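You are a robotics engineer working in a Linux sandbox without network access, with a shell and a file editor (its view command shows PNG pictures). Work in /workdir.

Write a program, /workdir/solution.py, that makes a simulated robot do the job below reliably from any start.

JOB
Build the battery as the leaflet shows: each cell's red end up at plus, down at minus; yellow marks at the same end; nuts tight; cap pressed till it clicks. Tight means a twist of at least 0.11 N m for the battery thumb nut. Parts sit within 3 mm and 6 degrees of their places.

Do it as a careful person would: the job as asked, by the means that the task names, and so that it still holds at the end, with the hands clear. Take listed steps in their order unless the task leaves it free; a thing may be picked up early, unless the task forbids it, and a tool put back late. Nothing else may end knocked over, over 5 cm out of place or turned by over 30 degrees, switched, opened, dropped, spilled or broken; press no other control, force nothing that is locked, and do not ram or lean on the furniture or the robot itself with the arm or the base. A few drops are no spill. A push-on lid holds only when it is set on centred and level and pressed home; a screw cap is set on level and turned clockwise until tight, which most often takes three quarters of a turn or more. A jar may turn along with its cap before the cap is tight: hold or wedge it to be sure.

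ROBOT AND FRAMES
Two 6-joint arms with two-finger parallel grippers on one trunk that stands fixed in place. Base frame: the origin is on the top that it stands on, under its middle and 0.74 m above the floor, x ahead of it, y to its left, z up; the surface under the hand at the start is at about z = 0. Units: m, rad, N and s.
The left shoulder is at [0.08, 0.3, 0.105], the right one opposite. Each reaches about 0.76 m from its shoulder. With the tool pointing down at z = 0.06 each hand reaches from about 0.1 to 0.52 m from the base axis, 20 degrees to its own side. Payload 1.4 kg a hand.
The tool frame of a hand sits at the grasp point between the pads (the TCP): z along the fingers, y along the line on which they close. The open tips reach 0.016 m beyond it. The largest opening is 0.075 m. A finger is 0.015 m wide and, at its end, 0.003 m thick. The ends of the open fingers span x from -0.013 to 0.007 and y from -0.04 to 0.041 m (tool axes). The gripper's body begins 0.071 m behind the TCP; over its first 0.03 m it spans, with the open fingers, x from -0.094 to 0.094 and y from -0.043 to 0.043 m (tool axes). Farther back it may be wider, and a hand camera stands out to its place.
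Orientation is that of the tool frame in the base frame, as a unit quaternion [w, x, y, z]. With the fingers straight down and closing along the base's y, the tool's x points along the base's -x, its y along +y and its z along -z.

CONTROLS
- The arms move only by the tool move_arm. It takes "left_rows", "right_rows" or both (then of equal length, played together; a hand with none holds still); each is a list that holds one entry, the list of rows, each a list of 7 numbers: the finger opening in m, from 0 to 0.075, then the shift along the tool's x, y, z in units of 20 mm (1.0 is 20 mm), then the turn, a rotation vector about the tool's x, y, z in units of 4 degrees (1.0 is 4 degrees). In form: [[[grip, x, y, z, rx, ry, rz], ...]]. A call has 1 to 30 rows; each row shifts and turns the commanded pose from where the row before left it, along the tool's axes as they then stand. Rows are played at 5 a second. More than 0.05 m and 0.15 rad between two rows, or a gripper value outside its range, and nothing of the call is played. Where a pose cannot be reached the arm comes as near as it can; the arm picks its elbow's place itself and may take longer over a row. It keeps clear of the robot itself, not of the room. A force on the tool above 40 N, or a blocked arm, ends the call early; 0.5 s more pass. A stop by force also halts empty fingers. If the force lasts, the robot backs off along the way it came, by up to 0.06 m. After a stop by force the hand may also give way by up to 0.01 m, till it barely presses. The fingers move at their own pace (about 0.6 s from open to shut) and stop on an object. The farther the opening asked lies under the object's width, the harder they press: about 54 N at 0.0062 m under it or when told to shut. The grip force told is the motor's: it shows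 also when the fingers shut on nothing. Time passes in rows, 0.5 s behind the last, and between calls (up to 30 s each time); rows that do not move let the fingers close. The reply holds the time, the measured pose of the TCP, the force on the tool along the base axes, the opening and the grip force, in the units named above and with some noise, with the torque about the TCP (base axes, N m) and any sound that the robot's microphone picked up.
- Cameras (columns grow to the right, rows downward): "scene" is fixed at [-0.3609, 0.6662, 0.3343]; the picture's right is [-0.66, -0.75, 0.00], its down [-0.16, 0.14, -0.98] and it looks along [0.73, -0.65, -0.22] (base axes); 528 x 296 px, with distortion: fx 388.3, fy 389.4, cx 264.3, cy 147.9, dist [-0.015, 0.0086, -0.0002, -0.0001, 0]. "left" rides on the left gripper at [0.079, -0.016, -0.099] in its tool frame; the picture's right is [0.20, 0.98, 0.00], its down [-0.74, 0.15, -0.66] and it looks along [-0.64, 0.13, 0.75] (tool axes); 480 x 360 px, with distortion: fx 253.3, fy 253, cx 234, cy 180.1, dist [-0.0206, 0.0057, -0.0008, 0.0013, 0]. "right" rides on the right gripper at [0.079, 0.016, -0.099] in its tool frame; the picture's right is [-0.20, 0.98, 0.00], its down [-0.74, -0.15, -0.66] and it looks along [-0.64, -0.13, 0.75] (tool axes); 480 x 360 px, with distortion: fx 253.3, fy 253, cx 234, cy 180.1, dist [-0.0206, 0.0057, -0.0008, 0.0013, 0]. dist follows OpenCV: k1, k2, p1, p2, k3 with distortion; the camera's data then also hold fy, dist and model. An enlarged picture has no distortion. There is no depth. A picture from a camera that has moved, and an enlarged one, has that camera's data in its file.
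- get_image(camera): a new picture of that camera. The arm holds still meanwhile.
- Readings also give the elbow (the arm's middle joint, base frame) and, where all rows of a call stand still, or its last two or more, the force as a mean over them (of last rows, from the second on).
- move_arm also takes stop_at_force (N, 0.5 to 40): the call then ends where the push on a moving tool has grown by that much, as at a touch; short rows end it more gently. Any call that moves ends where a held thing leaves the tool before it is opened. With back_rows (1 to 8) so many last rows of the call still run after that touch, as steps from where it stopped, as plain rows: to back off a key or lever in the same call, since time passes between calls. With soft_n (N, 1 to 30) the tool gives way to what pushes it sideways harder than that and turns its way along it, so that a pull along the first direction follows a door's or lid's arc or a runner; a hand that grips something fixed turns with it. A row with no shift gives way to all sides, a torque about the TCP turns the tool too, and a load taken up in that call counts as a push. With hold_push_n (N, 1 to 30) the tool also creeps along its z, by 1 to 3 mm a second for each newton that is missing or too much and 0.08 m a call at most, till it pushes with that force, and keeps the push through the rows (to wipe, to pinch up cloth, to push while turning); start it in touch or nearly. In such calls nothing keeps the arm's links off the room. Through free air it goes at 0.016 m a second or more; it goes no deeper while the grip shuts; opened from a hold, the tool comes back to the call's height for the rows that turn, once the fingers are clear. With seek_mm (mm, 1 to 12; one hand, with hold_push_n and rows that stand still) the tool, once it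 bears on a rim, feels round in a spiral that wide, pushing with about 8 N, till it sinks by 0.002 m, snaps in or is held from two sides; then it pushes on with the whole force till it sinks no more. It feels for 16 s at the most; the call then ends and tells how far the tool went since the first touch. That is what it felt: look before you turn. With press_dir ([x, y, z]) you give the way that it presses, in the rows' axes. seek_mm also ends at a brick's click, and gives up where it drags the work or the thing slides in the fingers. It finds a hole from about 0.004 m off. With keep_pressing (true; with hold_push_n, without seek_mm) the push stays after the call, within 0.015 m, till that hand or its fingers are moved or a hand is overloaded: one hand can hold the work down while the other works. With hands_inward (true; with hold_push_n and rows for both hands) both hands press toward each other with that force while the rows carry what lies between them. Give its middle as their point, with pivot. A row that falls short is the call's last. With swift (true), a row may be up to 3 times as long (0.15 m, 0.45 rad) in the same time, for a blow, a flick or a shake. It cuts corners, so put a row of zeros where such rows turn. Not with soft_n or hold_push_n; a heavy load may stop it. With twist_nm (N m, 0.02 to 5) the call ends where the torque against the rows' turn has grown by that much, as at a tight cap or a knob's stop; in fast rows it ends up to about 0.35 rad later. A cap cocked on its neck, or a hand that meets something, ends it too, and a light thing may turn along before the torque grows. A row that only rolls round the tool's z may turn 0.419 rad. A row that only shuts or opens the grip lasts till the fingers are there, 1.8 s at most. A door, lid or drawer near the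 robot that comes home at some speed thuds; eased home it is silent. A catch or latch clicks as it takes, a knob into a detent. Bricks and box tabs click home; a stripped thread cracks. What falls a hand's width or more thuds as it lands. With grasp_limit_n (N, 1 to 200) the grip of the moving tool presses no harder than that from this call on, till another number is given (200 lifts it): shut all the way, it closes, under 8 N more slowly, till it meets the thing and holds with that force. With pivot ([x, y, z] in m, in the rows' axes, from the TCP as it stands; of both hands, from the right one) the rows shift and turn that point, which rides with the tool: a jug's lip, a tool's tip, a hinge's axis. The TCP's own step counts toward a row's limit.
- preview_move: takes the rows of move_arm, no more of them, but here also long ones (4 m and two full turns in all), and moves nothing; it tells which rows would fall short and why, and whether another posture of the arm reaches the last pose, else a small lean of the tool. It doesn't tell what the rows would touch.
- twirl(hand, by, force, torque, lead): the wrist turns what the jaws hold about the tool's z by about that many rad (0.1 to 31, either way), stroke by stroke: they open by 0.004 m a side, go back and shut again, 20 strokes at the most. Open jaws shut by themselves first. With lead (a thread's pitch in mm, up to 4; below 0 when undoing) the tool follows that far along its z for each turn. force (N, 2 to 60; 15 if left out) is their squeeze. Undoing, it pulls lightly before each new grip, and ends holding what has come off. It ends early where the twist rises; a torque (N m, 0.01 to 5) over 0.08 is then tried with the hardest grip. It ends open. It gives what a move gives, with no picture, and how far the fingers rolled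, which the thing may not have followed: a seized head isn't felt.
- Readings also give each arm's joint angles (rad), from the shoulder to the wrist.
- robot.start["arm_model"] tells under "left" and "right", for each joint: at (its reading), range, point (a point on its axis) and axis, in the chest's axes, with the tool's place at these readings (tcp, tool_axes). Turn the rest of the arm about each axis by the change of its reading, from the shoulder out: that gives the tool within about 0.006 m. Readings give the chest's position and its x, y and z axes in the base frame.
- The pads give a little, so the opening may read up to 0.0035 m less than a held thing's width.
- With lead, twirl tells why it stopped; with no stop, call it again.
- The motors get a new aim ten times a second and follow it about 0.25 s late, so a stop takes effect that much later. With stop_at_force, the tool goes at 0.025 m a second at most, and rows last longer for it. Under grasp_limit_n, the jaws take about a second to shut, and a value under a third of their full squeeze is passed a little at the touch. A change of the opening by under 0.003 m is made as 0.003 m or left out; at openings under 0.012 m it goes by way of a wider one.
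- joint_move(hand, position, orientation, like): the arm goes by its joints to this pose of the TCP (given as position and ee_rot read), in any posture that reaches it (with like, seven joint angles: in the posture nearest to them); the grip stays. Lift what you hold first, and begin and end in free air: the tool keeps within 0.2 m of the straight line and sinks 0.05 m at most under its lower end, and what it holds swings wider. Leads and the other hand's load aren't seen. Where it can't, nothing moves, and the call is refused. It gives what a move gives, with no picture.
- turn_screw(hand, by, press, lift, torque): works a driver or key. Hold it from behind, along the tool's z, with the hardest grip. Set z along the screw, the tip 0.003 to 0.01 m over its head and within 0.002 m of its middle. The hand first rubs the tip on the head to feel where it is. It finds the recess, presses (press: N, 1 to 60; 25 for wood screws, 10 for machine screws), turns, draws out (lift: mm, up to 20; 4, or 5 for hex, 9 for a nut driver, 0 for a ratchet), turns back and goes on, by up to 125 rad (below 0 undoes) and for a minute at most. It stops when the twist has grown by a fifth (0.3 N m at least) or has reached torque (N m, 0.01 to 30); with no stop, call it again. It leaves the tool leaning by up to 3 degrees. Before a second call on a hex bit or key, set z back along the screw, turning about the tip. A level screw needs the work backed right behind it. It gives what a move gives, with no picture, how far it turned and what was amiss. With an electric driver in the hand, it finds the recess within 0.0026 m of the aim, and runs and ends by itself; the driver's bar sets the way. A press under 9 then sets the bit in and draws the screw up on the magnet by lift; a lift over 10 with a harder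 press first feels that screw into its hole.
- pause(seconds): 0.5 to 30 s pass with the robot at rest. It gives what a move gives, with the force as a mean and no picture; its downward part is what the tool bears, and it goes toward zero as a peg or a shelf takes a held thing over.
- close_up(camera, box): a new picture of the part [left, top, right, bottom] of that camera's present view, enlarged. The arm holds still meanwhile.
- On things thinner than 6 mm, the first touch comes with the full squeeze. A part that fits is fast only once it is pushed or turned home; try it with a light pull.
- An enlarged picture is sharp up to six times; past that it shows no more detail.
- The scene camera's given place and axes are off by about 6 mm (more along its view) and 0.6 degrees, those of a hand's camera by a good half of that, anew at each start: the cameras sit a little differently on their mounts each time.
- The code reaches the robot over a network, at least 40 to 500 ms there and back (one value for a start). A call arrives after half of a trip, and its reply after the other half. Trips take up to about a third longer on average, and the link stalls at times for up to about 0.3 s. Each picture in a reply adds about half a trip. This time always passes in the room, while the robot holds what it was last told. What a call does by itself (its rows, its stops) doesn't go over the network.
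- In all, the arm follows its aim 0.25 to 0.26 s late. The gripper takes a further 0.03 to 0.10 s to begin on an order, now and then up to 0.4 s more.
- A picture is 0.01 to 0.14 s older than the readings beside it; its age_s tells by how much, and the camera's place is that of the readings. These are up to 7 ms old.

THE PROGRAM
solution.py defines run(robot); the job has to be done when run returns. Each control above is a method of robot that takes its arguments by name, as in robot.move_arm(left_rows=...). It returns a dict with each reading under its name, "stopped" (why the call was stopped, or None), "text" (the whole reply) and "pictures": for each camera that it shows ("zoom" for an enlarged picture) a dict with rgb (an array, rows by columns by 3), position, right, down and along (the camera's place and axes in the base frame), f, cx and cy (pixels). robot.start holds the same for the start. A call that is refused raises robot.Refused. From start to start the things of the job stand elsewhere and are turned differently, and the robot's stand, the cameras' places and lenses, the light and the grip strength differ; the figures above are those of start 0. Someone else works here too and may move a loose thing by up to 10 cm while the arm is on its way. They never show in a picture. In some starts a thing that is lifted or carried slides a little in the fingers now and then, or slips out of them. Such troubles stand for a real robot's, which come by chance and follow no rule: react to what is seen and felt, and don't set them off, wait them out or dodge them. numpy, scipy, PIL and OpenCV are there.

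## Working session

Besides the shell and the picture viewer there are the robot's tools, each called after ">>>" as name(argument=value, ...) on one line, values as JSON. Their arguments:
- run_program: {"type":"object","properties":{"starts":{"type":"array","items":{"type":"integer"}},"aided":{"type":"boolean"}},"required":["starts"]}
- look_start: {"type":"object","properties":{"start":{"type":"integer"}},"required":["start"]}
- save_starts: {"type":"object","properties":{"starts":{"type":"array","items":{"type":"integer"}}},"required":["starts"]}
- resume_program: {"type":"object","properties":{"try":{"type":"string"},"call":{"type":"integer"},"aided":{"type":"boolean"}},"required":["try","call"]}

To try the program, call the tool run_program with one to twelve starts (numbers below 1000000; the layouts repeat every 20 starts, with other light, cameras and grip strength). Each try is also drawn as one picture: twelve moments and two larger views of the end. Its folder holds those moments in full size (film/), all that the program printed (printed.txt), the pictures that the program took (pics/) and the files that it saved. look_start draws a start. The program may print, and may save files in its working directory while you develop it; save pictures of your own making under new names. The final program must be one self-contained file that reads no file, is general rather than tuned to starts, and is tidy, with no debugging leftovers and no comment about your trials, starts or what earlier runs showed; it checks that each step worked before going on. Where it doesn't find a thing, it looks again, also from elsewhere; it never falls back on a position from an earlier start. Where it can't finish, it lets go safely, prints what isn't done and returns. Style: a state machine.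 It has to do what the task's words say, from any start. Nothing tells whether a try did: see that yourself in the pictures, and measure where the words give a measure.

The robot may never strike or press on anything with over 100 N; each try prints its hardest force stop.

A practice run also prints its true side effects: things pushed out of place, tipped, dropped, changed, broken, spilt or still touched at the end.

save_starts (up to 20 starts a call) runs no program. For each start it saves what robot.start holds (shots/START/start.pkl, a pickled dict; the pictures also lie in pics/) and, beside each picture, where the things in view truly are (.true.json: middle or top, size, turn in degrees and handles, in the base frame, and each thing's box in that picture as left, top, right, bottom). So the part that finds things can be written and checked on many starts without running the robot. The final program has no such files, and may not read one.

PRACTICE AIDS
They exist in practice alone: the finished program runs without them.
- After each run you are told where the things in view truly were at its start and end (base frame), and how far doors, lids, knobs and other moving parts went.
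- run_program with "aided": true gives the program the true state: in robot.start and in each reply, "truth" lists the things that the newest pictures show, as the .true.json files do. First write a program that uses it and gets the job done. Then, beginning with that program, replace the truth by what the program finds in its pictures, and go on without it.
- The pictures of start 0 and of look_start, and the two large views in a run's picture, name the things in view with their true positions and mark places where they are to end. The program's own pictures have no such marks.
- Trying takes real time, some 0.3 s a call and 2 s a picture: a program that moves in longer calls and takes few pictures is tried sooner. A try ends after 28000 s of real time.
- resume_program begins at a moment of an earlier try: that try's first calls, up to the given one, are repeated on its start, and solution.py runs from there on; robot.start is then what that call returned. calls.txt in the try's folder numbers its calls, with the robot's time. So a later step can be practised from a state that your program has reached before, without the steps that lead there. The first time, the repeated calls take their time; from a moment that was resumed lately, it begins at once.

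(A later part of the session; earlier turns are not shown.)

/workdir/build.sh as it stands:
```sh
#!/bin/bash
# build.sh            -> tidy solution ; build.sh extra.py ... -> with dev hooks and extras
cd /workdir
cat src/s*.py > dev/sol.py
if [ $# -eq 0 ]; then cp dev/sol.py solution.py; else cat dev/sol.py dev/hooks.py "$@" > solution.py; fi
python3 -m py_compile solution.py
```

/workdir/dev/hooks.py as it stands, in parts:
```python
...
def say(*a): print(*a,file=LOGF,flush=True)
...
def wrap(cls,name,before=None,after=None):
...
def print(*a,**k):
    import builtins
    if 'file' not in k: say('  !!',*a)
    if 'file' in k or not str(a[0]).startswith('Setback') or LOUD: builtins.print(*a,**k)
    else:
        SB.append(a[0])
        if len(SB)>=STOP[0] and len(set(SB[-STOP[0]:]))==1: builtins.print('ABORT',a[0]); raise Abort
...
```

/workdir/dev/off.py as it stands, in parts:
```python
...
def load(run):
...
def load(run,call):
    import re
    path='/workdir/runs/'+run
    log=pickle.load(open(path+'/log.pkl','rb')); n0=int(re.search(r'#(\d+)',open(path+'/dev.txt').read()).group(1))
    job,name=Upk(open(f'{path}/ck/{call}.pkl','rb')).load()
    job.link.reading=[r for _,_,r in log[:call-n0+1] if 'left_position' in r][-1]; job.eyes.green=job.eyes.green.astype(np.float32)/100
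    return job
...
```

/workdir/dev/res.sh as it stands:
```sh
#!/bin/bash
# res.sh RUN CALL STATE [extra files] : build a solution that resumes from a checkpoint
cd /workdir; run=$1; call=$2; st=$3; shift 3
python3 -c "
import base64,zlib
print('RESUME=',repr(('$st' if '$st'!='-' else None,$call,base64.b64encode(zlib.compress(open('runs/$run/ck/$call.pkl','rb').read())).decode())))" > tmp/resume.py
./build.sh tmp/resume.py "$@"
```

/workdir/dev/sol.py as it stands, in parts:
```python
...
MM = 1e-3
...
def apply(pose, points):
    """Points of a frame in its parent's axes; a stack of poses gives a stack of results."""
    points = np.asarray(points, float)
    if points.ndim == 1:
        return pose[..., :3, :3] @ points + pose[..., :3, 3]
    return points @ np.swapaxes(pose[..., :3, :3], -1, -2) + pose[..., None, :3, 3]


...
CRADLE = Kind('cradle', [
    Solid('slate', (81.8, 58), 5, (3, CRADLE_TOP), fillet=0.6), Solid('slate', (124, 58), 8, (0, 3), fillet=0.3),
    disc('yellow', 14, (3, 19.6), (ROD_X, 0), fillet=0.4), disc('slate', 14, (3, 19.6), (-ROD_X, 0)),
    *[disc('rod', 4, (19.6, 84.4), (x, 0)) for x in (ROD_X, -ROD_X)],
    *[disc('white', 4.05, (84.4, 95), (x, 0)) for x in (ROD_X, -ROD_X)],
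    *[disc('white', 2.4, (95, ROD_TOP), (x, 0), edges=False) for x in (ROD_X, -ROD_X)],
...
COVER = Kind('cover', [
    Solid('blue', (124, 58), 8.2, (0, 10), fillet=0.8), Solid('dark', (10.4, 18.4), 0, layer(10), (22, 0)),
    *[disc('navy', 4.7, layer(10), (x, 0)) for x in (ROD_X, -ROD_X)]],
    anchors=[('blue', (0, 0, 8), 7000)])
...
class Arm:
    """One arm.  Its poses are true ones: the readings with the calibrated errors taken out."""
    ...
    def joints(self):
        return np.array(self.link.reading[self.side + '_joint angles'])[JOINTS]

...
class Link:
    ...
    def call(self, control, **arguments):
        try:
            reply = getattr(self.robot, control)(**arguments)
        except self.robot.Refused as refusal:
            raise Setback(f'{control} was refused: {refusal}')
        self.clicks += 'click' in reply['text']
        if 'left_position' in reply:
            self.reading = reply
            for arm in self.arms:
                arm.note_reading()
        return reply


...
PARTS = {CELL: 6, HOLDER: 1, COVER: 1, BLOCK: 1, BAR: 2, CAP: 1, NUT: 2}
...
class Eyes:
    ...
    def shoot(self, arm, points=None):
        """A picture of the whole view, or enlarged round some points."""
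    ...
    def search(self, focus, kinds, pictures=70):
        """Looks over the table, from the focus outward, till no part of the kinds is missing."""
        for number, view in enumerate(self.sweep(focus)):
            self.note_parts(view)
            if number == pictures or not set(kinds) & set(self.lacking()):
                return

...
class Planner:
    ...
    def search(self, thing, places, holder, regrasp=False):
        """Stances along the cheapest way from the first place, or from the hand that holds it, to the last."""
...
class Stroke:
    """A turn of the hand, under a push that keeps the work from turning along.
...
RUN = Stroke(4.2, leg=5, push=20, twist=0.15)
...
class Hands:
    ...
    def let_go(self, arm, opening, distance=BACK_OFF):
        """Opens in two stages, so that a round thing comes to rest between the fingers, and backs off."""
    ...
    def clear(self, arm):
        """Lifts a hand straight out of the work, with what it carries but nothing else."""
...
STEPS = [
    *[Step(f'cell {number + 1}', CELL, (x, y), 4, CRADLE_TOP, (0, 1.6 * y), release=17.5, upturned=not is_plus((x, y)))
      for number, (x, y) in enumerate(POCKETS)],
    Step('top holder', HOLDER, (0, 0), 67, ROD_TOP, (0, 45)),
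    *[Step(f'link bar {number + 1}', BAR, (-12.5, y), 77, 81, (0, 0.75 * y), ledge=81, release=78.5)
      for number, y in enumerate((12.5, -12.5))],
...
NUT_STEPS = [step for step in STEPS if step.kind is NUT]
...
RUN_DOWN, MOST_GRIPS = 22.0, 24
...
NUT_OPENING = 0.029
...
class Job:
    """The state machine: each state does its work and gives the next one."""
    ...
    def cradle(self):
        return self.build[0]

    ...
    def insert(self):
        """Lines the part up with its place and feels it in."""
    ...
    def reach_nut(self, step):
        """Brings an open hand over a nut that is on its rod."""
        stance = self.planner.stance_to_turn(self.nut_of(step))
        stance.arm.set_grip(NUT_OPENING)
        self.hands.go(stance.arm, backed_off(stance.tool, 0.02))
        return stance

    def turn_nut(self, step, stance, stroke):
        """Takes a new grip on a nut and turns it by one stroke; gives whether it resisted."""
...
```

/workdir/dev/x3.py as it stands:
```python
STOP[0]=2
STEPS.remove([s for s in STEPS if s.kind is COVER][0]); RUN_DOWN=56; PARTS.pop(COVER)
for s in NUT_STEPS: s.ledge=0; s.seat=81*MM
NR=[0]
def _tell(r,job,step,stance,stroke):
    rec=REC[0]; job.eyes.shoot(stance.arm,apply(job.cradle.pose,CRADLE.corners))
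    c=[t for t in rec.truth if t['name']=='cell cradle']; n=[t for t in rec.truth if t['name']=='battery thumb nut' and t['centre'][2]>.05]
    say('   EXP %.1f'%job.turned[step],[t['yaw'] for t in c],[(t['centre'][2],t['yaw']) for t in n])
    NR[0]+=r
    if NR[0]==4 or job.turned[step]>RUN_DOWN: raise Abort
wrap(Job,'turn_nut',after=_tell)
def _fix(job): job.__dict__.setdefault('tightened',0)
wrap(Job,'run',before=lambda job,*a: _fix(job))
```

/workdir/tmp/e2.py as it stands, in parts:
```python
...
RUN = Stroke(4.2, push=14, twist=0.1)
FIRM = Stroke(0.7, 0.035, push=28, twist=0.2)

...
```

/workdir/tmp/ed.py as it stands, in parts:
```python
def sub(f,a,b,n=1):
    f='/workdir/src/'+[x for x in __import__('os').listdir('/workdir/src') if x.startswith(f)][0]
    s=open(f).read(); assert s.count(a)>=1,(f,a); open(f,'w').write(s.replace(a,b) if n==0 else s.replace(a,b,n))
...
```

View /workdir/tmp/a.png

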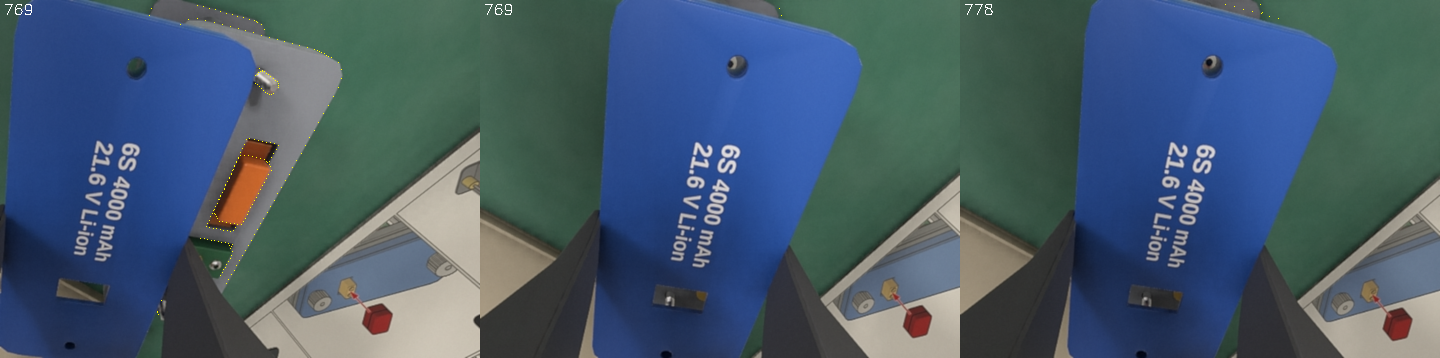

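```bash
cd /workdir && cat tmp/ed.py; python3 - <<'E'
import sys; sys.path.insert(0,'tmp')
from ed import *
sub('s4',"self.clicks += 'click' in reply['text']","self.clicks += any(sound in str(reply.get('heard')) for sound in ('click', 'snap'))")
E
python3 - <<'E'
import pickle,glob,collections
c=collections.Counter()
for f in sorted(glob.glob('/workdir/runs/03[4-8]*/log.pkl')):
    for n,k,r in pickle.load(open(f,'rb')):
        if r.get('heard'): c[str(r['heard'])]+=1; last=r
print(c); print(last['text'][-400:])
E
dev/res.sh 024_start0 725 choose_part dev/x3.py
```

```text
def sub(f,a,b,n=1):
    f='/workdir/src/'+[x for x in __import__('os').listdir('/workdir/src') if x.startswith(f)][0]
    s=open(f).read(); assert s.count(a)>=1,(f,a); open(f,'w').write(s.replace(a,b) if n==0 else s.replace(a,b,n))
def cut(f,a,b,new):
    """replace from a up to (not including) b"""
    f='/workdir/src/'+[x for x in __import__('os').listdir('/workdir/src') if x.startswith(f)][0]
    s=open(f).read(); i=s.index(a); j=s.index(b,i+1) if b else len(s); open(f,'w').write(s[:i]+new+s[j:])
Counter({'snap': 1, 'pop': 1})
ght_contact_force: [-4.1, -5.6, -4.5]
right_torque: [0.06, -0.01, -0.04]
right_finger_gap: 0.03
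right_grip_force: 0.1
right_joint angles: [1.068, 0.284, 0.0, 1.395, 1.335, 1.401, 1.653]
right_elbow: [0.105, -0.2179, 0.3581]
right joints allow a turn about the tool's z of: [0.349, -3.84]
chest position: [0.0001, 0.0, 0.1051]
chest axes: [[1.0, 0.0, 0.0], [0.0, 1.0, 0.0], [0.0, 0.0, 1.0]]
heard: pop
```

>>> resume_program(try="024_start0", call=725, aided=true)

```text
start 0: the program ran to its end; ended at 1350 s after 273 calls; force stops 0; side effects: none; picture: runs/039_start0/film.png
truly, at the start (base frame, m): round cell middle [0.218, 0.432, 0.039], turned 145.0 degrees; round cell middle [0.281, 0.441, 0.039], turned -111.0 degrees; round cell middle [0.256, 0.359, 0.039], turned -85.0 degrees; round cell middle [0.316, 0.364, 0.039], turned -85.0 degrees; round cell middle [0.275, 0.324, 0.039], turned 21.0 degrees; round cell middle [0.369, 0.241, 0.035], turned -107.0 degrees; link bar middle [0.122, -0.119, 0.005], turned -138.0 degrees; link bar middle [0.183, -0.02, 0.005], turned -99.0 degrees; top holder middle [0.272, -0.08, 0.011], turned -90.0 degrees; terminal block middle [0.322, -0.178, 0.015], turned -90.0 degrees; battery cover middle [0.362, -0.08, 0.009], turned -90.0 degrees; battery thumb nut middle [0.38, -0.178, 0.01], turned -90.0 degrees; battery thumb nut middle [0.38, -0.226, 0.01], turned -90.0 degrees; dust cap middle [0.216, -0.063, 0.011], turned 70.0 degrees; cell tray middle [0.278, 0.361, 0.01], turned -85.0 degrees; battery kit tray middle [0.304, -0.13, 0.005], turned -90.0 degrees
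truly, at the end (base frame, m): cell cradle middle [0.317, 0.105, 0.048], turned -56.0 degrees; round cell middle [0.32, 0.077, 0.039], turned -110.0 degrees; round cell middle [0.292, 0.119, 0.039], turned -80.0 degrees; round cell middle [0.306, 0.098, 0.039], turned -157.0 degrees; link bar middle [0.298, 0.109, 0.082], turned -56.0 degrees; link bar middle [0.319, 0.122, 0.082], turned -56.0 degrees; top holder middle [0.316, 0.105, 0.074], turned -56.0 degrees; terminal block middle [0.328, 0.087, 0.088], turned -56.0 degrees; battery cover middle [0.362, -0.082, 0.009], turned -89.0 degrees; battery thumb nut middle [0.346, 0.062, 0.096], turned -84.0 degrees; battery thumb nut middle [0.382, -0.228, 0.01], turned -89.0 degrees; dust cap middle [0.216, -0.067, 0.011], turned 71.0 degrees; battery leaflet middle [0.563, 0.082, 0.133], turned -84.0 degrees; battery kit tray middle [0.305, -0.133, 0.005], turned -89.0 degrees; cell tray middle [0.278, 0.361, 0.01], turned -85.0 degrees
0 setbacks
```

```bash
cd /workdir && grep -E "EXP|run |creep|Setback|Error|start_thread" runs/039_start0/dev.txt | cut -c1-160
```

```text
start_thread #790 t1033 r62 
    run 4.19 
    run 4.2 
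   EXP 8.4 [-64.0] [(0.1, 153.0)]
    run 4.19 
   EXP 12.6 [-64.0] [(0.099, -82.0)]
    run 4.19 
   EXP 16.8 [-65.0] [(0.099, 37.0)]
    run 4.19 
   EXP 21.0 [-65.0] [(0.098, 153.0)]
    run 4.2 
   EXP 25.2 [-65.0] [(0.098, -73.0)]
    run 4.2 
   EXP 29.4 [-65.0] [(0.097, 55.0)]
    run 4.19 
   EXP 33.6 [-65.0] [(0.097, 176.0)]
    run 4.19 
   EXP 37.7 [-65.0] [(0.096, -72.0)]
    run 0.66 STOP
   EXP 38.4 [-65.0] [(0.096, -94.0)]
    run 0.02 STOP
   EXP 38.4 [-61.0] [(0.096, -88.0)]
    run 0.07 STOP
   EXP 38.5 [-58.0] [(0.096, -87.0)]
    run 0.05 STOP
   EXP 38.5 [-56.0] [(0.096, -84.0)]
```

```bash
cd /workdir && cat > tmp/n1.py <<'E'
import pickle,sys,re,numpy as np
def series(run,lo=0,hi=99999):
    p='/workdir/runs/'+run; log=pickle.load(open(p+'/log.pkl','rb')); m=re.search(r'#(\d+)',open(p+'/dev.txt').read()); n0=int(m.group(1))
    out=[]
    for i,(n,k,r) in enumerate(log):
        if not lo<=n0+i<=hi or n!='close_up': continue
        T=r.get('truth') or []
        c=[t for t in T if t['name']=='cell cradle']
        if not c: continue
        c=c[0]; a=np.radians(c['yaw']); d={}
        for t in T:
            if t['name']=='battery thumb nut' and t['centre'][2]>.09:
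                x=(np.array(t['centre'][:2])-c['centre'][:2])@[np.cos(a),np.sin(a)]
                if abs(abs(x)-.052)<.004: d[1 if x>0 else 2]=(round(t['centre'][2]*1000),(t['yaw']-c['yaw'])%360)
        cov=[(round(t['centre'][2]*1000),t['tilt']) for t in T if t['name']=='battery cover' and t['centre'][2]>.08]
        out.append((n0+i,d,cov))
    return out
if __name__=='__main__':
    last={}
    S=[]
    for a in sys.argv[1:]:
        r,*b=a.split(':'); S+=series(r,*map(int,b))
    for k in (1,2):
        row=[]; cum=0; prev=None
        for n,d,cov in S:
            if k in d:
                if prev is not None: dd=(prev[1]-d[k][1]+20)%360-20; cum+=dd
                if prev is None or dd or prev[0]!=d[k][0]: row.append('%d:%d/%d%s'%(n,d[k][0],cum,'t%d'%cov[0][1] if cov and cov[0][1] else ''))
                prev=d[k]
        print('nut',k,' '.join(row))
E
python3 tmp/n1.py 039_start0; python3 tmp/n1.py 024_start0:0:1084 037_start0; head -3 runs/037_start0/dev.txt | cut -c1-100
```

```text
nut 1 782:106/0 794:100/250 821:100/478 837:99/713 854:99/953 871:98/1197 888:98/1423 907:97/1655 924:97/1894 940:96/2142 953:96/2164 967:96/2162 980:96/2164 995:96/2163
nut 2 
nut 1 885:105/0 894:100/245 896:100/244 901:100/245 917:100/483 926:99/723 936:99/964 946:98/1201 959:98/1433 1075:98/1432 1142:98/1433 1165:98/1432t1 1178:98/1430t2 1191:98/1431t1 1197:98/1432t1 1214:98/1431t1 1216:98/1432t1 1221:98/1431t1 1256:97/1676t1 1273:97/1897t1 1282:97/1918t1 1304:96/2127 1311:96/2128 1322:97/2133 1328:96/2132t1 1335:96/2134 1350:96/2139t1 1451:100/2135t16 1453:99/2136t13
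nut 2 1018:105/0 1026:100/236 1047:100/475 1057:99/715 1065:99/953 1075:98/1192 1090:98/1425 1107:97/1651 1125:97/1883 1142:97/2113 1158:96/2334t1 1165:96/2341t1 1178:96/2349t2 1191:96/2361t1 1193:96/2373t1 1195:96/2382t1 1197:96/2384t1 1204:96/2385t1 1212:96/2388t1 1216:96/2396t1 1221:96/2395t1 1228:96/2398t1 1256:96/2397t1 1273:96/2395t1 1322:96/2394 1451:100/2392t16 1453:99/2392t13
tighten #1084 t1507 r0 
   #1090 refit cradle 0.98 n123 [-0.3, 2.0, 0.8] [-0.3, 0.3, -1.8] 
    run 4.06 
```

```bash
cd /workdir && python3 - <<'E'
import pickle
log=pickle.load(open('runs/024_start0/log.pkl','rb'))
print([(i,r['heard']) for i,(n,k,r) in enumerate(log) if r.get('heard')])
E
grep -n "thumb nut\|start_thread" runs/024_start0/dev.txt | grep -v "plan\|stock" | head; sed -n '/start_thread #8/,/choose_part/p;/start_thread #10/,/choose_part/p' runs/024_start0/dev.txt | cut -c1-140 | head -40; grep -n "^NUT\|^CAP\|^COVER\|^HOLDER" -A5 src/s2_shapes.py | cut -c1-170
```

```text
[]
77:choose_part #795 t1033 r161 thumb nut 1
103:start_thread #890 t1160 r243 
111:choose_part #902 t1176 r263 thumb nut 2
123:choose_part #955 t1289 r342 thumb nut 2
148:start_thread #1022 t1382 r404 
179:  !! Setback: the fingers missed the thumb nut.
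start_thread #890 t1160 r243 
   stroke 4.19 T 0.09 
   #894 refit cradle 0.81 n346 [0.2, -0.5, -0.6] [0.1, -0.0, -0.4] wide
   #896 refit cradle 0.80 n347 [-0.6, 0.1, -0.4] [0.2, 0.1, -0.1] wide
release #897 t1172 r260 
check #900 t1176 r262 
   #901 refit cradle 0.84 n444 [0.2, -0.9, -0.4] [0.2, 0.2, -0.2] wide
   #902 refit nut 1.00 n61 [0.3, -0.3, -0.1] [0.2, -0.1, -0.0] 
choose_part #902 t1176 r263 thumb nut 2
start_thread #1022 t1382 r404 
   stroke 4.2 T 0.1 
   #1026 refit cradle 0.86 n396 [0.6, 0.9, -0.4] [-0.3, -0.1, 0.2] wide
   #1028 refit cradle 0.86 n396 [-0.8, 0.9, 0.0] [-0.2, 0.0, 0.1] wide
release #1029 t1394 r423 
check #1032 t1397 r425 
   #1033 refit cradle 0.87 n492 [-0.2, -0.8, -0.1] [0.0, -0.1, -0.1] wide
   #1034 refit nut 0.97 n61 [0.2, -0.1, -0.0] [-0.1, 0.4, -0.0] 
choose_part #1034 t1397 r426 dust cap
197:HOLDER = Kind('top holder', [
198-    Solid('grey', (124, 58), 8.2, (0, 14), fillet=0.6),
199-    *[disc('yellow', 10, layer(14), (47, y)) for y in (17, -17)],
200-    *[disc('dark', 4.6, layer(14), (x, 0)) for x in (ROD_X, -ROD_X)],
201-    *[Solid('shade', (39.4, 12.4), 0, layer(14), (-12.5, y)) for y in (12.5, -12.5)],
202-    Solid('shade', (17.4, 43.4), 0, layer(14), (22, 0))],
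--
211:COVER = Kind('cover', [
212-    Solid('blue', (124, 58), 8.2, (0, 10), fillet=0.8), Solid('dark', (10.4, 18.4), 0, layer(10), (22, 0)),
213-    *[disc('navy', 4.7, layer(10), (x, 0)) for x in (ROD_X, -ROD_X)]],
214-    anchors=[('blue', (0, 0, 8), 7000)])
215:NUT = Kind('thumb nut', [
216-    disc('mirror', 17, (0, 12), edges=False), disc('steel', 17.4, layer(12)), disc('dark', 3.8, layer(12, 2))],
217-    anchors=[('steel', (0, 0, 11), 230), ('dark', (0, 0, 12), 11)], symmetry=0, lies=[(0, 90, 0)])
218:CAP = Kind('dust cap', [Solid('red', (14, 22), 2, (0, 13), fillet=1)],
219-           anchors=[('red', (0, 0, 6.5), 380)], symmetry=2, lies=[(0, 90, 0), (90, 0, 0)])
220-KIT_TRAY = Kind('kit tray', [
221-    Solid('beige', (260, 220), 10, (0, 4)),
222-    *[Solid('beige', (244, 3.5), 0, (4, 10), (0, y)) for y in (108.2, -108.2)],
223-    *[Solid('beige', (3.5, 204), 0, (4, 10), (x, 0)) for x in (128.2, -128.2)],
```

```bash
cd /workdir && cat > dev/x3.py <<'E'
STOP[0]=2
STEPS.remove([s for s in STEPS if s.kind is COVER][0]); RUN_DOWN=0; PARTS.pop(COVER)
for s in NUT_STEPS: s.ledge=0; s.seat=81*MM
def tighten(job):
    for step in NUT_STEPS[::-1]:
        stance=job.reach_nut(step)
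        for _ in range(14):
            if job.turn_nut(step,stance,RUN): break
        _play=Arm.play; L=[]
        def play(arm,rows,**o):
            r=_play(arm,rows,**o)
            if 'twist_nm' in o and len(rows)==2: L.append((round(float(arm.joints[5]),2),arm.twist))
            return r
        Arm.play=play
        for _ in range(2):
            job.turn_nut(step,stance,Stroke(0.9,0.025,leg=2,push=22,twist=0.3)); say('   EXP',L); L.clear()
            job.eyes.shoot(stance.arm,apply(job.cradle.pose,CRADLE.corners))
        Arm.play=_play
        job.hands.let_go(stance.arm, NUT_OPENING, 0.02)
    raise Abort
Job.tighten=tighten
def _fix(job): job.__dict__.setdefault('tightened',0)
wrap(Job,'run',before=lambda job,*a: _fix(job))
E
dev/res.sh 024_start0 725 choose_part dev/x3.py
```

```text
(no output)
```

>>> resume_program(try="024_start0", call=725, aided=true)

```text
start 0: the program ran to its end; ended at 1744 s after 527 calls; force stops 0; side effects: none; picture: runs/040_start0/film.png
truly, at the start (base frame, m): round cell middle [0.218, 0.432, 0.039], turned 145.0 degrees; round cell middle [0.281, 0.441, 0.039], turned -111.0 degrees; round cell middle [0.256, 0.359, 0.039], turned -85.0 degrees; round cell middle [0.316, 0.364, 0.039], turned -85.0 degrees; round cell middle [0.275, 0.324, 0.039], turned 21.0 degrees; round cell middle [0.369, 0.241, 0.035], turned -107.0 degrees; link bar middle [0.122, -0.119, 0.005], turned -138.0 degrees; link bar middle [0.183, -0.02, 0.005], turned -99.0 degrees; top holder middle [0.272, -0.08, 0.011], turned -90.0 degrees; terminal block middle [0.322, -0.178, 0.015], turned -90.0 degrees; battery cover middle [0.362, -0.08, 0.009], turned -90.0 degrees; battery thumb nut middle [0.38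, -0.178, 0.01], turned -90.0 degrees; battery thumb nut middle [0.38, -0.226, 0.01], turned -90.0 degrees; dust cap middle [0.216, -0.063, 0.011], turned 70.0 degrees; cell tray middle [0.278, 0.361, 0.01], turned -85.0 degrees; battery kit tray middle [0.304, -0.13, 0.005], turned -90.0 degrees
truly, at the end (base frame, m): cell cradle middle [0.311, 0.114, 0.048], turned -74.0 degrees; round cell middle [0.306, 0.087, 0.039], turned -131.0 degrees; round cell middle [0.292, 0.135, 0.039], turned -100.0 degrees; round cell middle [0.299, 0.111, 0.039], turned -177.0 degrees; link bar middle [0.295, 0.123, 0.082], turned -74.0 degrees; link bar middle [0.319, 0.13, 0.082], turned -74.0 degrees; top holder middle [0.311, 0.114, 0.074], turned -74.0 degrees; terminal block middle [0.316, 0.094, 0.088], turned -74.0 degrees; battery cover middle [0.362, -0.082, 0.009], turned -89.0 degrees; battery thumb nut middle [0.325, 0.064, 0.096], turned -81.0 degrees; battery thumb nut middle [0.297, 0.164, 0.096], turned -77.0 degrees; dust cap middle [0.216, -0.067, 0.011], turned 71.0 degrees; battery leaflet middle [0.563, 0.082, 0.133], turned -84.0 degrees; battery kit tray middle [0.305, -0.133, 0.005], turned -89.0 degrees; cell tray middle [0.278, 0.361, 0.01], turned -85.0 degrees
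0 setbacks
```

```bash
cd /workdir && grep -E "EXP|Setback|Error|STOP" runs/040_start0/dev.txt | cut -c1-400; python3 tmp/n1.py 040_start0
```

```text
    run 0.37 STOP
    run 0.33 STOP
   EXP [(1.87, -0.07), (1.85, 0.08), (1.8, 0.02), (1.74, 0.01), (1.69, 0.02), (1.65, 0.08), (1.62, 0.21), (1.58, 0.46)]
    run 0.43 STOP
   EXP [(1.93, 0.2), (1.88, 0.16), (1.82, 0.14), (1.76, 0.05), (1.7, 0.05), (1.66, 0.0), (1.61, 0.16), (1.57, 0.22), (1.54, 0.44)]
    run 0.63 STOP
    run 0.37 STOP
   EXP [(1.9, 0.05), (1.83, -0.04), (1.78, -0.01), (1.74, 0.06), (1.7, 0.11), (1.66, 0.36), (1.62, 0.39), (1.58, 0.55)]
    run 0.43 STOP
   EXP [(1.94, 0.17), (1.88, 0.16), (1.83, 0.11), (1.77, 0.05), (1.72, -0.04), (1.67, 0.09), (1.63, 0.22), (1.6, 0.3), (1.56, 0.42)]
nut 1 780:107/0 790:100/233 792:101/233 797:100/233 1035:100/232 1054:100/233 1077:100/474 1094:99/716 1112:99/944 1129:98/1179 1145:98/1421 1163:97/1661 1181:97/1887 1197:96/2122 1206:96/2158
nut 2 849:106/0 857:100/237 859:101/238 864:100/238 886:100/487 904:99/724 922:99/966 937:98/1207 952:98/1443 970:97/1684 989:97/1927 1006:96/2152 1014:97/2157 1019:96/2157 1112:96/2158 1163:96/2157 1206:96/2158
```

```bash
cd /workdir && python3 - <<'E'
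import sys,glob,re,pickle; sys.path.insert(0,'tmp')
from n1 import series
base=series('024_start0',0,1084)
for d in sorted(glob.glob('runs/02[3-9]*')+glob.glob('runs/03[0-6]*')):
    run=d[5:]
    try: n0=int(re.search(r'#(\d+)',open(d+'/dev.txt').read()).group(1)); S=series(run)
    except Exception as e: print(run,'-'); continue
    heard=[r['heard'] for n,k,r in pickle.load(open(d+'/log.pkl','rb')) if r.get('heard')]
    out=[]
    for k in (1,2):
        v=[]
        for n,dd,cov in S:
            if k in dd and (not v or abs(v[-1][1]-dd[k][1])>3): v.append(dd[k])
        out.append(' '.join('%d/%d'%x for x in v[-9:]))
    print(run[:3],n0,heard,'| N1',out[0],'| N2',out[1])
E
```

```text
023 604 [] | N1 113/105 100/220 100/344 99/106 99/222 98/344 | N2 
024 604 [] | N1 105/104 100/219 100/341 99/101 99/220 98/343 98/111 97/270 | N2 99/3 99/125 98/246 98/13 97/143 97/266 96/24 96/174 96/167
025 1088 [] | N1  | N2 
026 1088 [] | N1 98/112 98/54 97/357 97/299 97/242 97/190 97/132 97/75 97/17 | N2 98/13 97/135 97/256 96/14 96/274 96/165 96/170
027 1088 [] | N1 98/112 97/13 | N2 98/13 97/152 97/286 99/249 97/259 96/18 96/169 96/134
028 1088 [] | N1 98/112 | N2 98/13 97/156 97/288 97/66 96/198 96/187 96/179 96/173
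029 1084 [] | N1 98/112 97/236 97/357 | N2 98/13 97/146 97/286 97/58 96/197 96/174 96/180
030 1144 [] | N1 98/112 97/227 97/3 97/342 97/264 97/235 97/231 97/240 | N2 96/174 96/179
031 1262 [] | N1 97/230 97/226 | N2 96/180
032 1262 [] | N1 97/230 96/222 97/214 97/208 | N2 96/180
033 1144 [] | N1 97/318 97/283 97/250 96/215 96/183 96/151 96/138 96/108 96/104 | N2 96/174 96/178
034 1084 [] | N1 98/112 | N2 97/173 97/325 97/133 96/285 96/189 96/172 96/156 96/140 96/136
035 1262 [] | N1 96/216 96/204 96/192 96/175 96/158 96/141 96/125 96/108 96/103 | N2 96/180 96/184
036 1084 [] | N1 98/112 | N2 98/13 97/139 97/262 96/28 96/145 96/104 96/53
```

```bash
cd /workdir && cat > dev/x3.py <<'E'
STOP[0]=2
def tighten(job):
    for step in NUT_STEPS[::-1]:
        stance=job.reach_nut(step)
        for _ in range(14):
            if job.turn_nut(step,stance,RUN): break
        _play=Arm.play; L=[]
        def play(arm,rows,**o):
            r=_play(arm,rows,**o)
            if 'twist_nm' in o and len(rows)==2: L.append((round(float(arm.joints[5]),2),arm.twist))
            return r
        Arm.play=play
        for _ in range(1):
            job.turn_nut(step,stance,Stroke(0.9,0.025,leg=2,push=22,twist=0.3)); say('   EXP',L); L.clear()
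            job.eyes.shoot(stance.arm,apply(job.cradle.pose,CRADLE.corners))
        Arm.play=_play
        job.hands.let_go(stance.arm, NUT_OPENING, 0.02)
    raise Abort
Job.tighten=tighten
def _fix(job): job.__dict__.setdefault('tightened',0)
wrap(Job,'run',before=lambda job,*a: _fix(job))
E
dev/res.sh 024_start0 902 choose_part dev/x3.py
```

```text
(no output)
```

>>> resume_program(try="024_start0", call=902, aided=true)

```text
start 0: the program ran to its end; ended at 1859 s after 426 calls; force stops 0; side effects: none; picture: runs/041_start0/film.png
truly, at the start (base frame, m): round cell middle [0.218, 0.432, 0.039], turned 145.0 degrees; round cell middle [0.281, 0.441, 0.039], turned -111.0 degrees; round cell middle [0.256, 0.359, 0.039], turned -85.0 degrees; round cell middle [0.316, 0.364, 0.039], turned -85.0 degrees; round cell middle [0.275, 0.324, 0.039], turned 21.0 degrees; round cell middle [0.369, 0.241, 0.035], turned -107.0 degrees; link bar middle [0.122, -0.119, 0.005], turned -138.0 degrees; link bar middle [0.183, -0.02, 0.005], turned -99.0 degrees; top holder middle [0.272, -0.08, 0.011], turned -90.0 degrees; terminal block middle [0.322, -0.178, 0.015], turned -90.0 degrees; battery cover middle [0.362, -0.08, 0.009], turned -90.0 degrees; battery thumb nut middle [0.38, -0.178, 0.01], turned -90.0 degrees; battery thumb nut middle [0.38, -0.226, 0.01], turned -90.0 degrees; dust cap middle [0.216, -0.063, 0.011], turned 70.0 degrees; cell tray middle [0.278, 0.361, 0.01], turned -85.0 degrees; battery kit tray middle [0.304, -0.13, 0.005], turned -90.0 degrees
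truly, at the end (base frame, m): cell cradle middle [0.313, 0.116, 0.048], turned -68.0 degrees; round cell middle [0.311, 0.088, 0.039], turned -123.0 degrees; round cell middle [0.292, 0.135, 0.039], turned -93.0 degrees; round cell middle [0.316, 0.144, 0.039], turned 67.0 degrees; round cell middle [0.301, 0.111, 0.039], turned -169.0 degrees; link bar middle [0.296, 0.123, 0.082], turned -69.0 degrees; link bar middle [0.321, 0.132, 0.081], turned -69.0 degrees; top holder middle [0.313, 0.116, 0.074], turned -69.0 degrees; terminal block middle [0.322, 0.095, 0.087], turned -69.0 degrees; battery cover middle [0.313, 0.116, 0.086], turned -69.0 degrees; battery thumb nut middle [0.332, 0.068, 0.097], turned 160.0 degrees; battery thumb nut middle [0.294, 0.164, 0.096], turned 89.0 degrees; dust cap middle [0.216, -0.067, 0.011], turned 71.0 degrees; battery leaflet middle [0.563, 0.082, 0.133], turned -84.0 degrees; battery kit tray middle [0.305, -0.133, 0.005], turned -89.0 degrees; cell tray middle [0.278, 0.361, 0.01], turned -85.0 degrees
0 setbacks
```

```bash
cd /workdir && grep -E "EXP|Setback|Error|STOP" runs/041_start0/dev.txt | cut -c1-400; python3 tmp/n1.py 024_start0:0:902 041_start0
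```

```text
    run 4.18 STOP
   EXP [(1.89, 0.07), (1.84, 0.03), (1.78, -0.03), (1.73, 0.13), (1.69, 0.15), (1.65, 0.33), (1.61, 0.39), (1.56, 0.28), (1.51, 0.28), (1.46, 0.27), (1.42, 0.33), (1.37, 0.33), (1.33, 0.34), (1.28, 0.37), (1.24, 0.35), (1.19, 0.35), (1.15, 0.36), (1.09, 0.36)]
    run 2.74 STOP
   EXP [(1.84, 0.04), (1.78, 0.02), (1.73, -0.02), (1.68, 0.02), (1.65, 0.09), (1.59, 0.15), (1.55, 0.13), (1.5, 0.25), (1.45, 0.22), (1.4, 0.24), (1.36, 0.2), (1.31, 0.1), (1.26, 0.16), (1.21, 0.14), (1.16, 0.25), (1.12, 0.21), (1.07, 0.24), (1.02, 0.12)]
nut 1 885:105/0 894:100/245 896:100/244 901:100/245 923:100/472 940:99/705 958:99/946 976:98/1191 996:98/1417 1120:98/1416 1137:98/1417 1154:98/1416 1171:98/1417 1267:97/1632t1 1286:97/1863t1 1296:97/2004t1 1325:97/2036t1
nut 2 1052:104/0 1059:100/248 1087:100/476 1103:99/714 1120:99/959 1137:98/1195 1154:98/1422 1171:97/1659 1186:97/1902 1201:96/2140 1213:96/2362t1 1218:96/2363t1 1243:96/2393t1 1267:96/2392t1 1286:96/2391t1 1296:96/2390t1
```

```bash
cd /workdir && cat > dev/x3.py <<'E'
STOP[0]=2
def tighten(job):
    _play=Arm.play; L=[]
    def play(arm,rows,**o):
        r=_play(arm,rows,**o)
        if 'twist_nm' in o and len(rows)==2: L.append('%.2f'%arm.twist)
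        return r
    Arm.play=play
    for k,strokes in ((0,[4.2,4.2,3.7]),(1,[4.2,4.2,3.7,0,0]),(0,[0,0]),(1,[0])):
        step=NUT_STEPS[k]; stance=job.reach_nut(step)
        for a in strokes:
            job.turn_nut(step,stance,Stroke(a,leg=30,push=20,twist=.3) if a else Stroke(1.3,0.025,leg=2,push=22,twist=0.3)); say('   EXP',k+1,' '.join(L)); L.clear()
            job.eyes.shoot(stance.arm,apply(job.cradle.pose,CRADLE.corners))
        job.hands.let_go(stance.arm, NUT_OPENING, 0.02)
    say('EXP',[t for t in REC[0].truth if 'nut' in t['name']][0])
    raise Abort
Job.tighten=tighten
def _fix(job): job.__dict__.setdefault('tightened',0)
wrap(Job,'run',before=lambda job,*a: _fix(job))
E
dev/res.sh 024_start0 1084 tighten dev/x3.py
```

```text
(no output)
```

>>> resume_program(try="024_start0", call=1084, aided=true)

```text
start 0: the program ran to its end; ended at 1868 s after 281 calls; force stops 0; side effects: none; picture: runs/042_start0/film.png
truly, at the start (base frame, m): round cell middle [0.218, 0.432, 0.039], turned 145.0 degrees; round cell middle [0.281, 0.441, 0.039], turned -111.0 degrees; round cell middle [0.256, 0.359, 0.039], turned -85.0 degrees; round cell middle [0.316, 0.364, 0.039], turned -85.0 degrees; round cell middle [0.275, 0.324, 0.039], turned 21.0 degrees; round cell middle [0.369, 0.241, 0.035], turned -107.0 degrees; link bar middle [0.122, -0.119, 0.005], turned -138.0 degrees; link bar middle [0.183, -0.02, 0.005], turned -99.0 degrees; top holder middle [0.272, -0.08, 0.011], turned -90.0 degrees; terminal block middle [0.322, -0.178, 0.015], turned -90.0 degrees; battery cover middle [0.362, -0.08, 0.009], turned -90.0 degrees; battery thumb nut middle [0.38, -0.178, 0.01], turned -90.0 degrees; battery thumb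 nut middle [0.38, -0.226, 0.01], turned -90.0 degrees; dust cap middle [0.216, -0.063, 0.011], turned 70.0 degrees; cell tray middle [0.278, 0.361, 0.01], turned -85.0 degrees; battery kit tray middle [0.304, -0.13, 0.005], turned -90.0 degrees
truly, at the end (base frame, m): cell cradle middle [0.3, 0.114, 0.048], turned -85.0 degrees; round cell middle [0.289, 0.088, 0.039], turned -140.0 degrees; round cell middle [0.314, 0.09, 0.039], turned -36.0 degrees; round cell middle [0.285, 0.138, 0.039], turned -110.0 degrees; round cell middle [0.31, 0.14, 0.039], turned 51.0 degrees; round cell middle [0.287, 0.113, 0.039], turned 173.0 degrees; round cell middle [0.312, 0.115, 0.039], turned -136.0 degrees; top holder middle [0.3, 0.114, 0.074], turned -86.0 degrees; terminal block middle [0.301, 0.093, 0.087], turned -86.0 degrees; battery cover middle [0.3, 0.115, 0.086], turned -86.0 degrees; battery thumb nut middle [0.304, 0.062, 0.096], turned -2.0 degrees; battery thumb nut middle [0.295, 0.166, 0.096], turned 152.0 degrees; dust cap middle [0.216, -0.067, 0.011], turned 71.0 degrees; cell tray middle [0.278, 0.361, 0.01], turned -85.0 degrees; battery leaflet middle [0.563, 0.082, 0.133], turned -84.0 degrees; battery kit tray middle [0.305, -0.133, 0.005], turned -89.0 degrees
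0 setbacks
```

```bash
cd /workdir && grep -E "EXP|Setback|Error|STOP" runs/042_start0/dev.txt | cut -c1-400; python3 tmp/n1.py 024_start0:0:1084 042_start0
```

```text
   EXP 1 
   EXP 1 
   EXP 1 
   EXP 2 
   EXP 2 
   EXP 2 
   EXP 2 0.03 0.03 0.03 0.07 0.01 0.03 0.04 0.07 0.07 0.04 0.02 0.02 0.01 0.02 0.03 0.02 0.03 0.12 0.07 0.11 0.04 0.06 0.01 0.05 0.07 0.02
   EXP 2 0.04 0.07 0.07 0.13 0.01 0.08 0.05 -0.11 0.06 0.07 0.13 0.04 0.09 0.06 0.12 0.06 0.07 0.07 0.04 0.11 0.07 0.08 0.10 0.15 0.09 0.11
   EXP 1 0.23 0.16 0.13 0.06 0.18 0.16 0.17 0.29 0.34 0.22 0.18 0.23 0.18 0.23 0.26 0.25 0.33 0.21 0.19 0.20 0.15 0.01 0.10 -0.03 0.06 0.14
    run 1.16 STOP
   EXP 1 0.33 0.27 0.21 0.19 0.15 0.14 0.18 0.08 0.06 0.04 0.03 0.17 0.25 0.27 0.31 0.34 0.32 0.32 0.39 0.39 0.40 0.35 0.38 0.41
   EXP 2 0.26 0.10 0.09 -0.03 0.03 0.01 0.11 0.18 0.14 0.13 0.16 0.26 0.17 0.20 0.15 0.25 0.17 0.17 0.26 0.18 0.14 0.20 0.20 0.22 0.21 0.33
EXP {'name': 'battery thumb nut', 'centre': [0.304, 0.062, 0.096], 'size': [0.017, 0.017, 0.012], 'yaw': -2.0, 'tilt': 0, 'foot_top_z': [0.09, 0.102]}
nut 1 885:105/0 894:100/245 896:100/244 901:100/245 917:100/483 926:99/723 936:99/964 946:98/1201 959:98/1433 1075:98/1432 1100:97/1674 1114:97/1901 1126:96/2105 1283:96/2149 1321:96/2181
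nut 2 1018:105/0 1026:100/236 1047:100/475 1057:99/715 1065:99/953 1075:98/1192 1090:98/1425 1143:97/1653 1156:97/1892 1167:97/2105 1205:96/2165 1242:96/2239 1362:96/2281
```

```bash
cd /workdir && python3 - <<'E'
s=open('dev/x3.py').read()
s=s.replace("((0,[4.2,4.2,3.7]),(1,[4.2,4.2,3.7,0,0]),(0,[0,0]),(1,[0]))","((0,[4.2,4.2,3.7,0,0]),(1,[4.2,4.2,3.7,0,0]))").replace("push=20","push=0").replace("push=22","push=0").replace("Stroke(1.3,0.025","Stroke(1.8,0.04").replace("twist=0.3)","twist=0.2)")
s=s.replace("    say('EXP',[t for t in REC[0].truth if 'nut' in t['name']][0])\n","    say('EXP',[(t['name'][-6:],t['foot_top_z'],t['tilt']) for t in REC[0].truth if t['foot_top_z'][1]>.07 and t['centre'][2]<.11])\n")
open('dev/x3.py','w').write(s)
E
dev/res.sh 024_start0 1084 tighten dev/x3.py
```

```text
(no output)
```

>>> resume_program(try="024_start0", call=1084, aided=true)

```text
start 0: the program ran to its end; ended at 1706 s after 136 calls; force stops 0; side effects: none; picture: runs/043_start0/film.png
truly, at the start (base frame, m): round cell middle [0.218, 0.432, 0.039], turned 145.0 degrees; round cell middle [0.281, 0.441, 0.039], turned -111.0 degrees; round cell middle [0.256, 0.359, 0.039], turned -85.0 degrees; round cell middle [0.316, 0.364, 0.039], turned -85.0 degrees; round cell middle [0.275, 0.324, 0.039], turned 21.0 degrees; round cell middle [0.369, 0.241, 0.035], turned -107.0 degrees; link bar middle [0.122, -0.119, 0.005], turned -138.0 degrees; link bar middle [0.183, -0.02, 0.005], turned -99.0 degrees; top holder middle [0.272, -0.08, 0.011], turned -90.0 degrees; terminal block middle [0.322, -0.178, 0.015], turned -90.0 degrees; battery cover middle [0.362, -0.08, 0.009], turned -90.0 degrees; battery thumb nut middle [0.38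, -0.178, 0.01], turned -90.0 degrees; battery thumb nut middle [0.38, -0.226, 0.01], turned -90.0 degrees; dust cap middle [0.216, -0.063, 0.011], turned 70.0 degrees; cell tray middle [0.278, 0.361, 0.01], turned -85.0 degrees; battery kit tray middle [0.304, -0.13, 0.005], turned -90.0 degrees
truly, at the end (base frame, m): cell cradle middle [0.319, 0.013, 0.048], turned 53.0 degrees; round cell middle [0.323, 0.041, 0.039], turned 103.0 degrees; round cell middle [0.313, -0.014, 0.039], turned 29.0 degrees; round cell middle [0.294, 0.001, 0.039], turned -172.0 degrees; round cell middle [0.309, 0.021, 0.039], turned 2.0 degrees; top holder middle [0.318, 0.013, 0.074], turned 53.0 degrees; terminal block middle [0.331, 0.031, 0.088], turned 53.0 degrees; battery cover middle [0.318, 0.014, 0.086], turned 53.0 degrees; battery thumb nut middle [0.35, 0.055, 0.096], turned 25.0 degrees; battery thumb nut middle [0.287, -0.028, 0.098], turned 64.0 degrees; battery leaflet middle [0.563, 0.082, 0.133], turned -84.0 degrees; battery kit tray middle [0.207, -0.181, 0.005], turned -68.0 degrees; cell tray middle [0.278, 0.361, 0.01], turned -85.0 degrees
ABORT Setback: the cradle is no longer where it was.
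2 setbacks
```

```bash
cd /workdir && grep -E "EXP . .|EXP \[|Setback|Error|STOP" runs/043_start0/dev.txt | cut -c1-600; python3 tmp/n1.py 024_start0:0:1084 043_start0 | sed 's/.*\(1075.*\)/\1/'
```

```text
   EXP 1 0.11 0.16 0.06 0.04 0.02 0.06 0.12 0.11 0.02 0.12 0.05 0.11 0.07 0.10 0.02 0.06 0.05 0.10 0.11 0.08 0.10 0.13
   EXP 1 0.05 0.10 0.07 0.02 0.11 0.14 0.04 0.03 0.08 0.06 0.07 0.03 0.02 0.12 0.10 0.07 0.09 0.08 0.07 0.06 0.13 0.14
  !! Setback: the cradle is no longer where it was.
  !! Setback: the cradle is no longer where it was.
1075:98/1432 1098:97/1666 1110:97/1900 1122:96/2104 1157:96/2206t1 1191:96/2246t1 1199:96/2245t1 1215:98/2291t6 1220:96/2292t1
1075:98/1192 1090:98/1425 1110:98/1426 1122:98/1425 1215:100/1425t6 1220:98/1427t1
```

```bash
cd /workdir && sed -n '/#119[0-9]/,$p' runs/043_start0/dev.txt | cut -c1-200 | tail -22; python3 - <<'E'
import pickle
log=pickle.load(open('/workdir/runs/043_start0/log.pkl','rb'))
last={}
for i,(n,k,r) in enumerate(log):
    for t in r.get('truth') or []:
        if t['name'] in('cell cradle','battery kit tray'):
            v=(t['centre'][:2],t['yaw'])
            if last.get(t['name'])!=v: print(1084+i,t['name'][-6:],v,end='; ')
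            last[t['name']]=v
E
```

```text
   #1199 refit cradle 0.00 n120 [-2.1, 4.8, 0.0] [-0.0, -0.0, 0.8] wide
  !! Setback: the cradle is no longer where it was.
recover #1199 t1659 r141 
choose_part #1201 t1662 r143 dust cap
tighten #1201 t1662 r143 
   #1207 refit cradle 0.88 n399 [-0.9, -0.1, 0.4] [0.6, -0.0, -0.2] 
    run 4.06 
   EXP 1 
   #1220 refit cradle 0.00 n420 [2.7, 4.4, 0.0] [-0.0, 0.0, -4.9] wide
  !! Setback: the cradle is no longer where it was.
end #1220 r176
1084 cradle ([0.314, 0.117], -70.0); 1084 t tray ([0.305, -0.133], -89.0); 1096 cradle ([0.314, 0.116], -70.0); 1120 cradle ([0.314, 0.115], -71.0); 1145 cradle ([0.313, 0.115], -72.0); 1146 cradle ([0.314, 0.115], -71.0); 1147 cradle ([0.313, 0.115], -72.0); 1153 cradle ([0.314, 0.115], -72.0); 1155 cradle ([0.313, 0.115], -72.0); 1170 cradle ([0.313, 0.115], -73.0); 1172 cradle ([0.314, 0.115], -73.0); 1173 cradle ([0.317, 0.117], -77.0); 1174 cradle ([0.32, 0.119], -81.0); 1175 cradle ([0.324, 0.121], -85.0); 1176 cradle ([0.328, 0.122], -89.0); 1177 cradle ([0.332, 0.123], -93.0); 1178 cradle ([0.335, 0.124], -96.0); 1179 cradle ([0.339, 0.125], -101.0); 1180 cradle ([0.343, 0.125], -104.0); 1181 cradle ([0.346, 0.125], -107.0); 1182 cradle ([0.349, 0.124], -110.0); 1183 cradle ([0.352, 0.124], -113.0); 1184 cradle ([0.355, 0.123], -116.0); 1185 cradle ([0.36, 0.122], -121.0); 1186 cradle ([0.363, 0.121], -125.0); 1187 cradle ([0.367, 0.119], -129.0); 1188 cradle ([0.371, 0.117], -133.0); 1189 cradle ([0.373, 0.116], -135.0); 1190 cradle ([0.373, 0.117], -135.0); 1212 cradle ([0.373, 0.116], -135.0); 1213 cradle ([0.315, 0.013], 50.0); 1213 t tray ([0.207, -0.181], -68.0); 1216 cradle ([0.323, 0.01], 53.0); 1217 cradle ([0.319, 0.013], 53.0); 
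```

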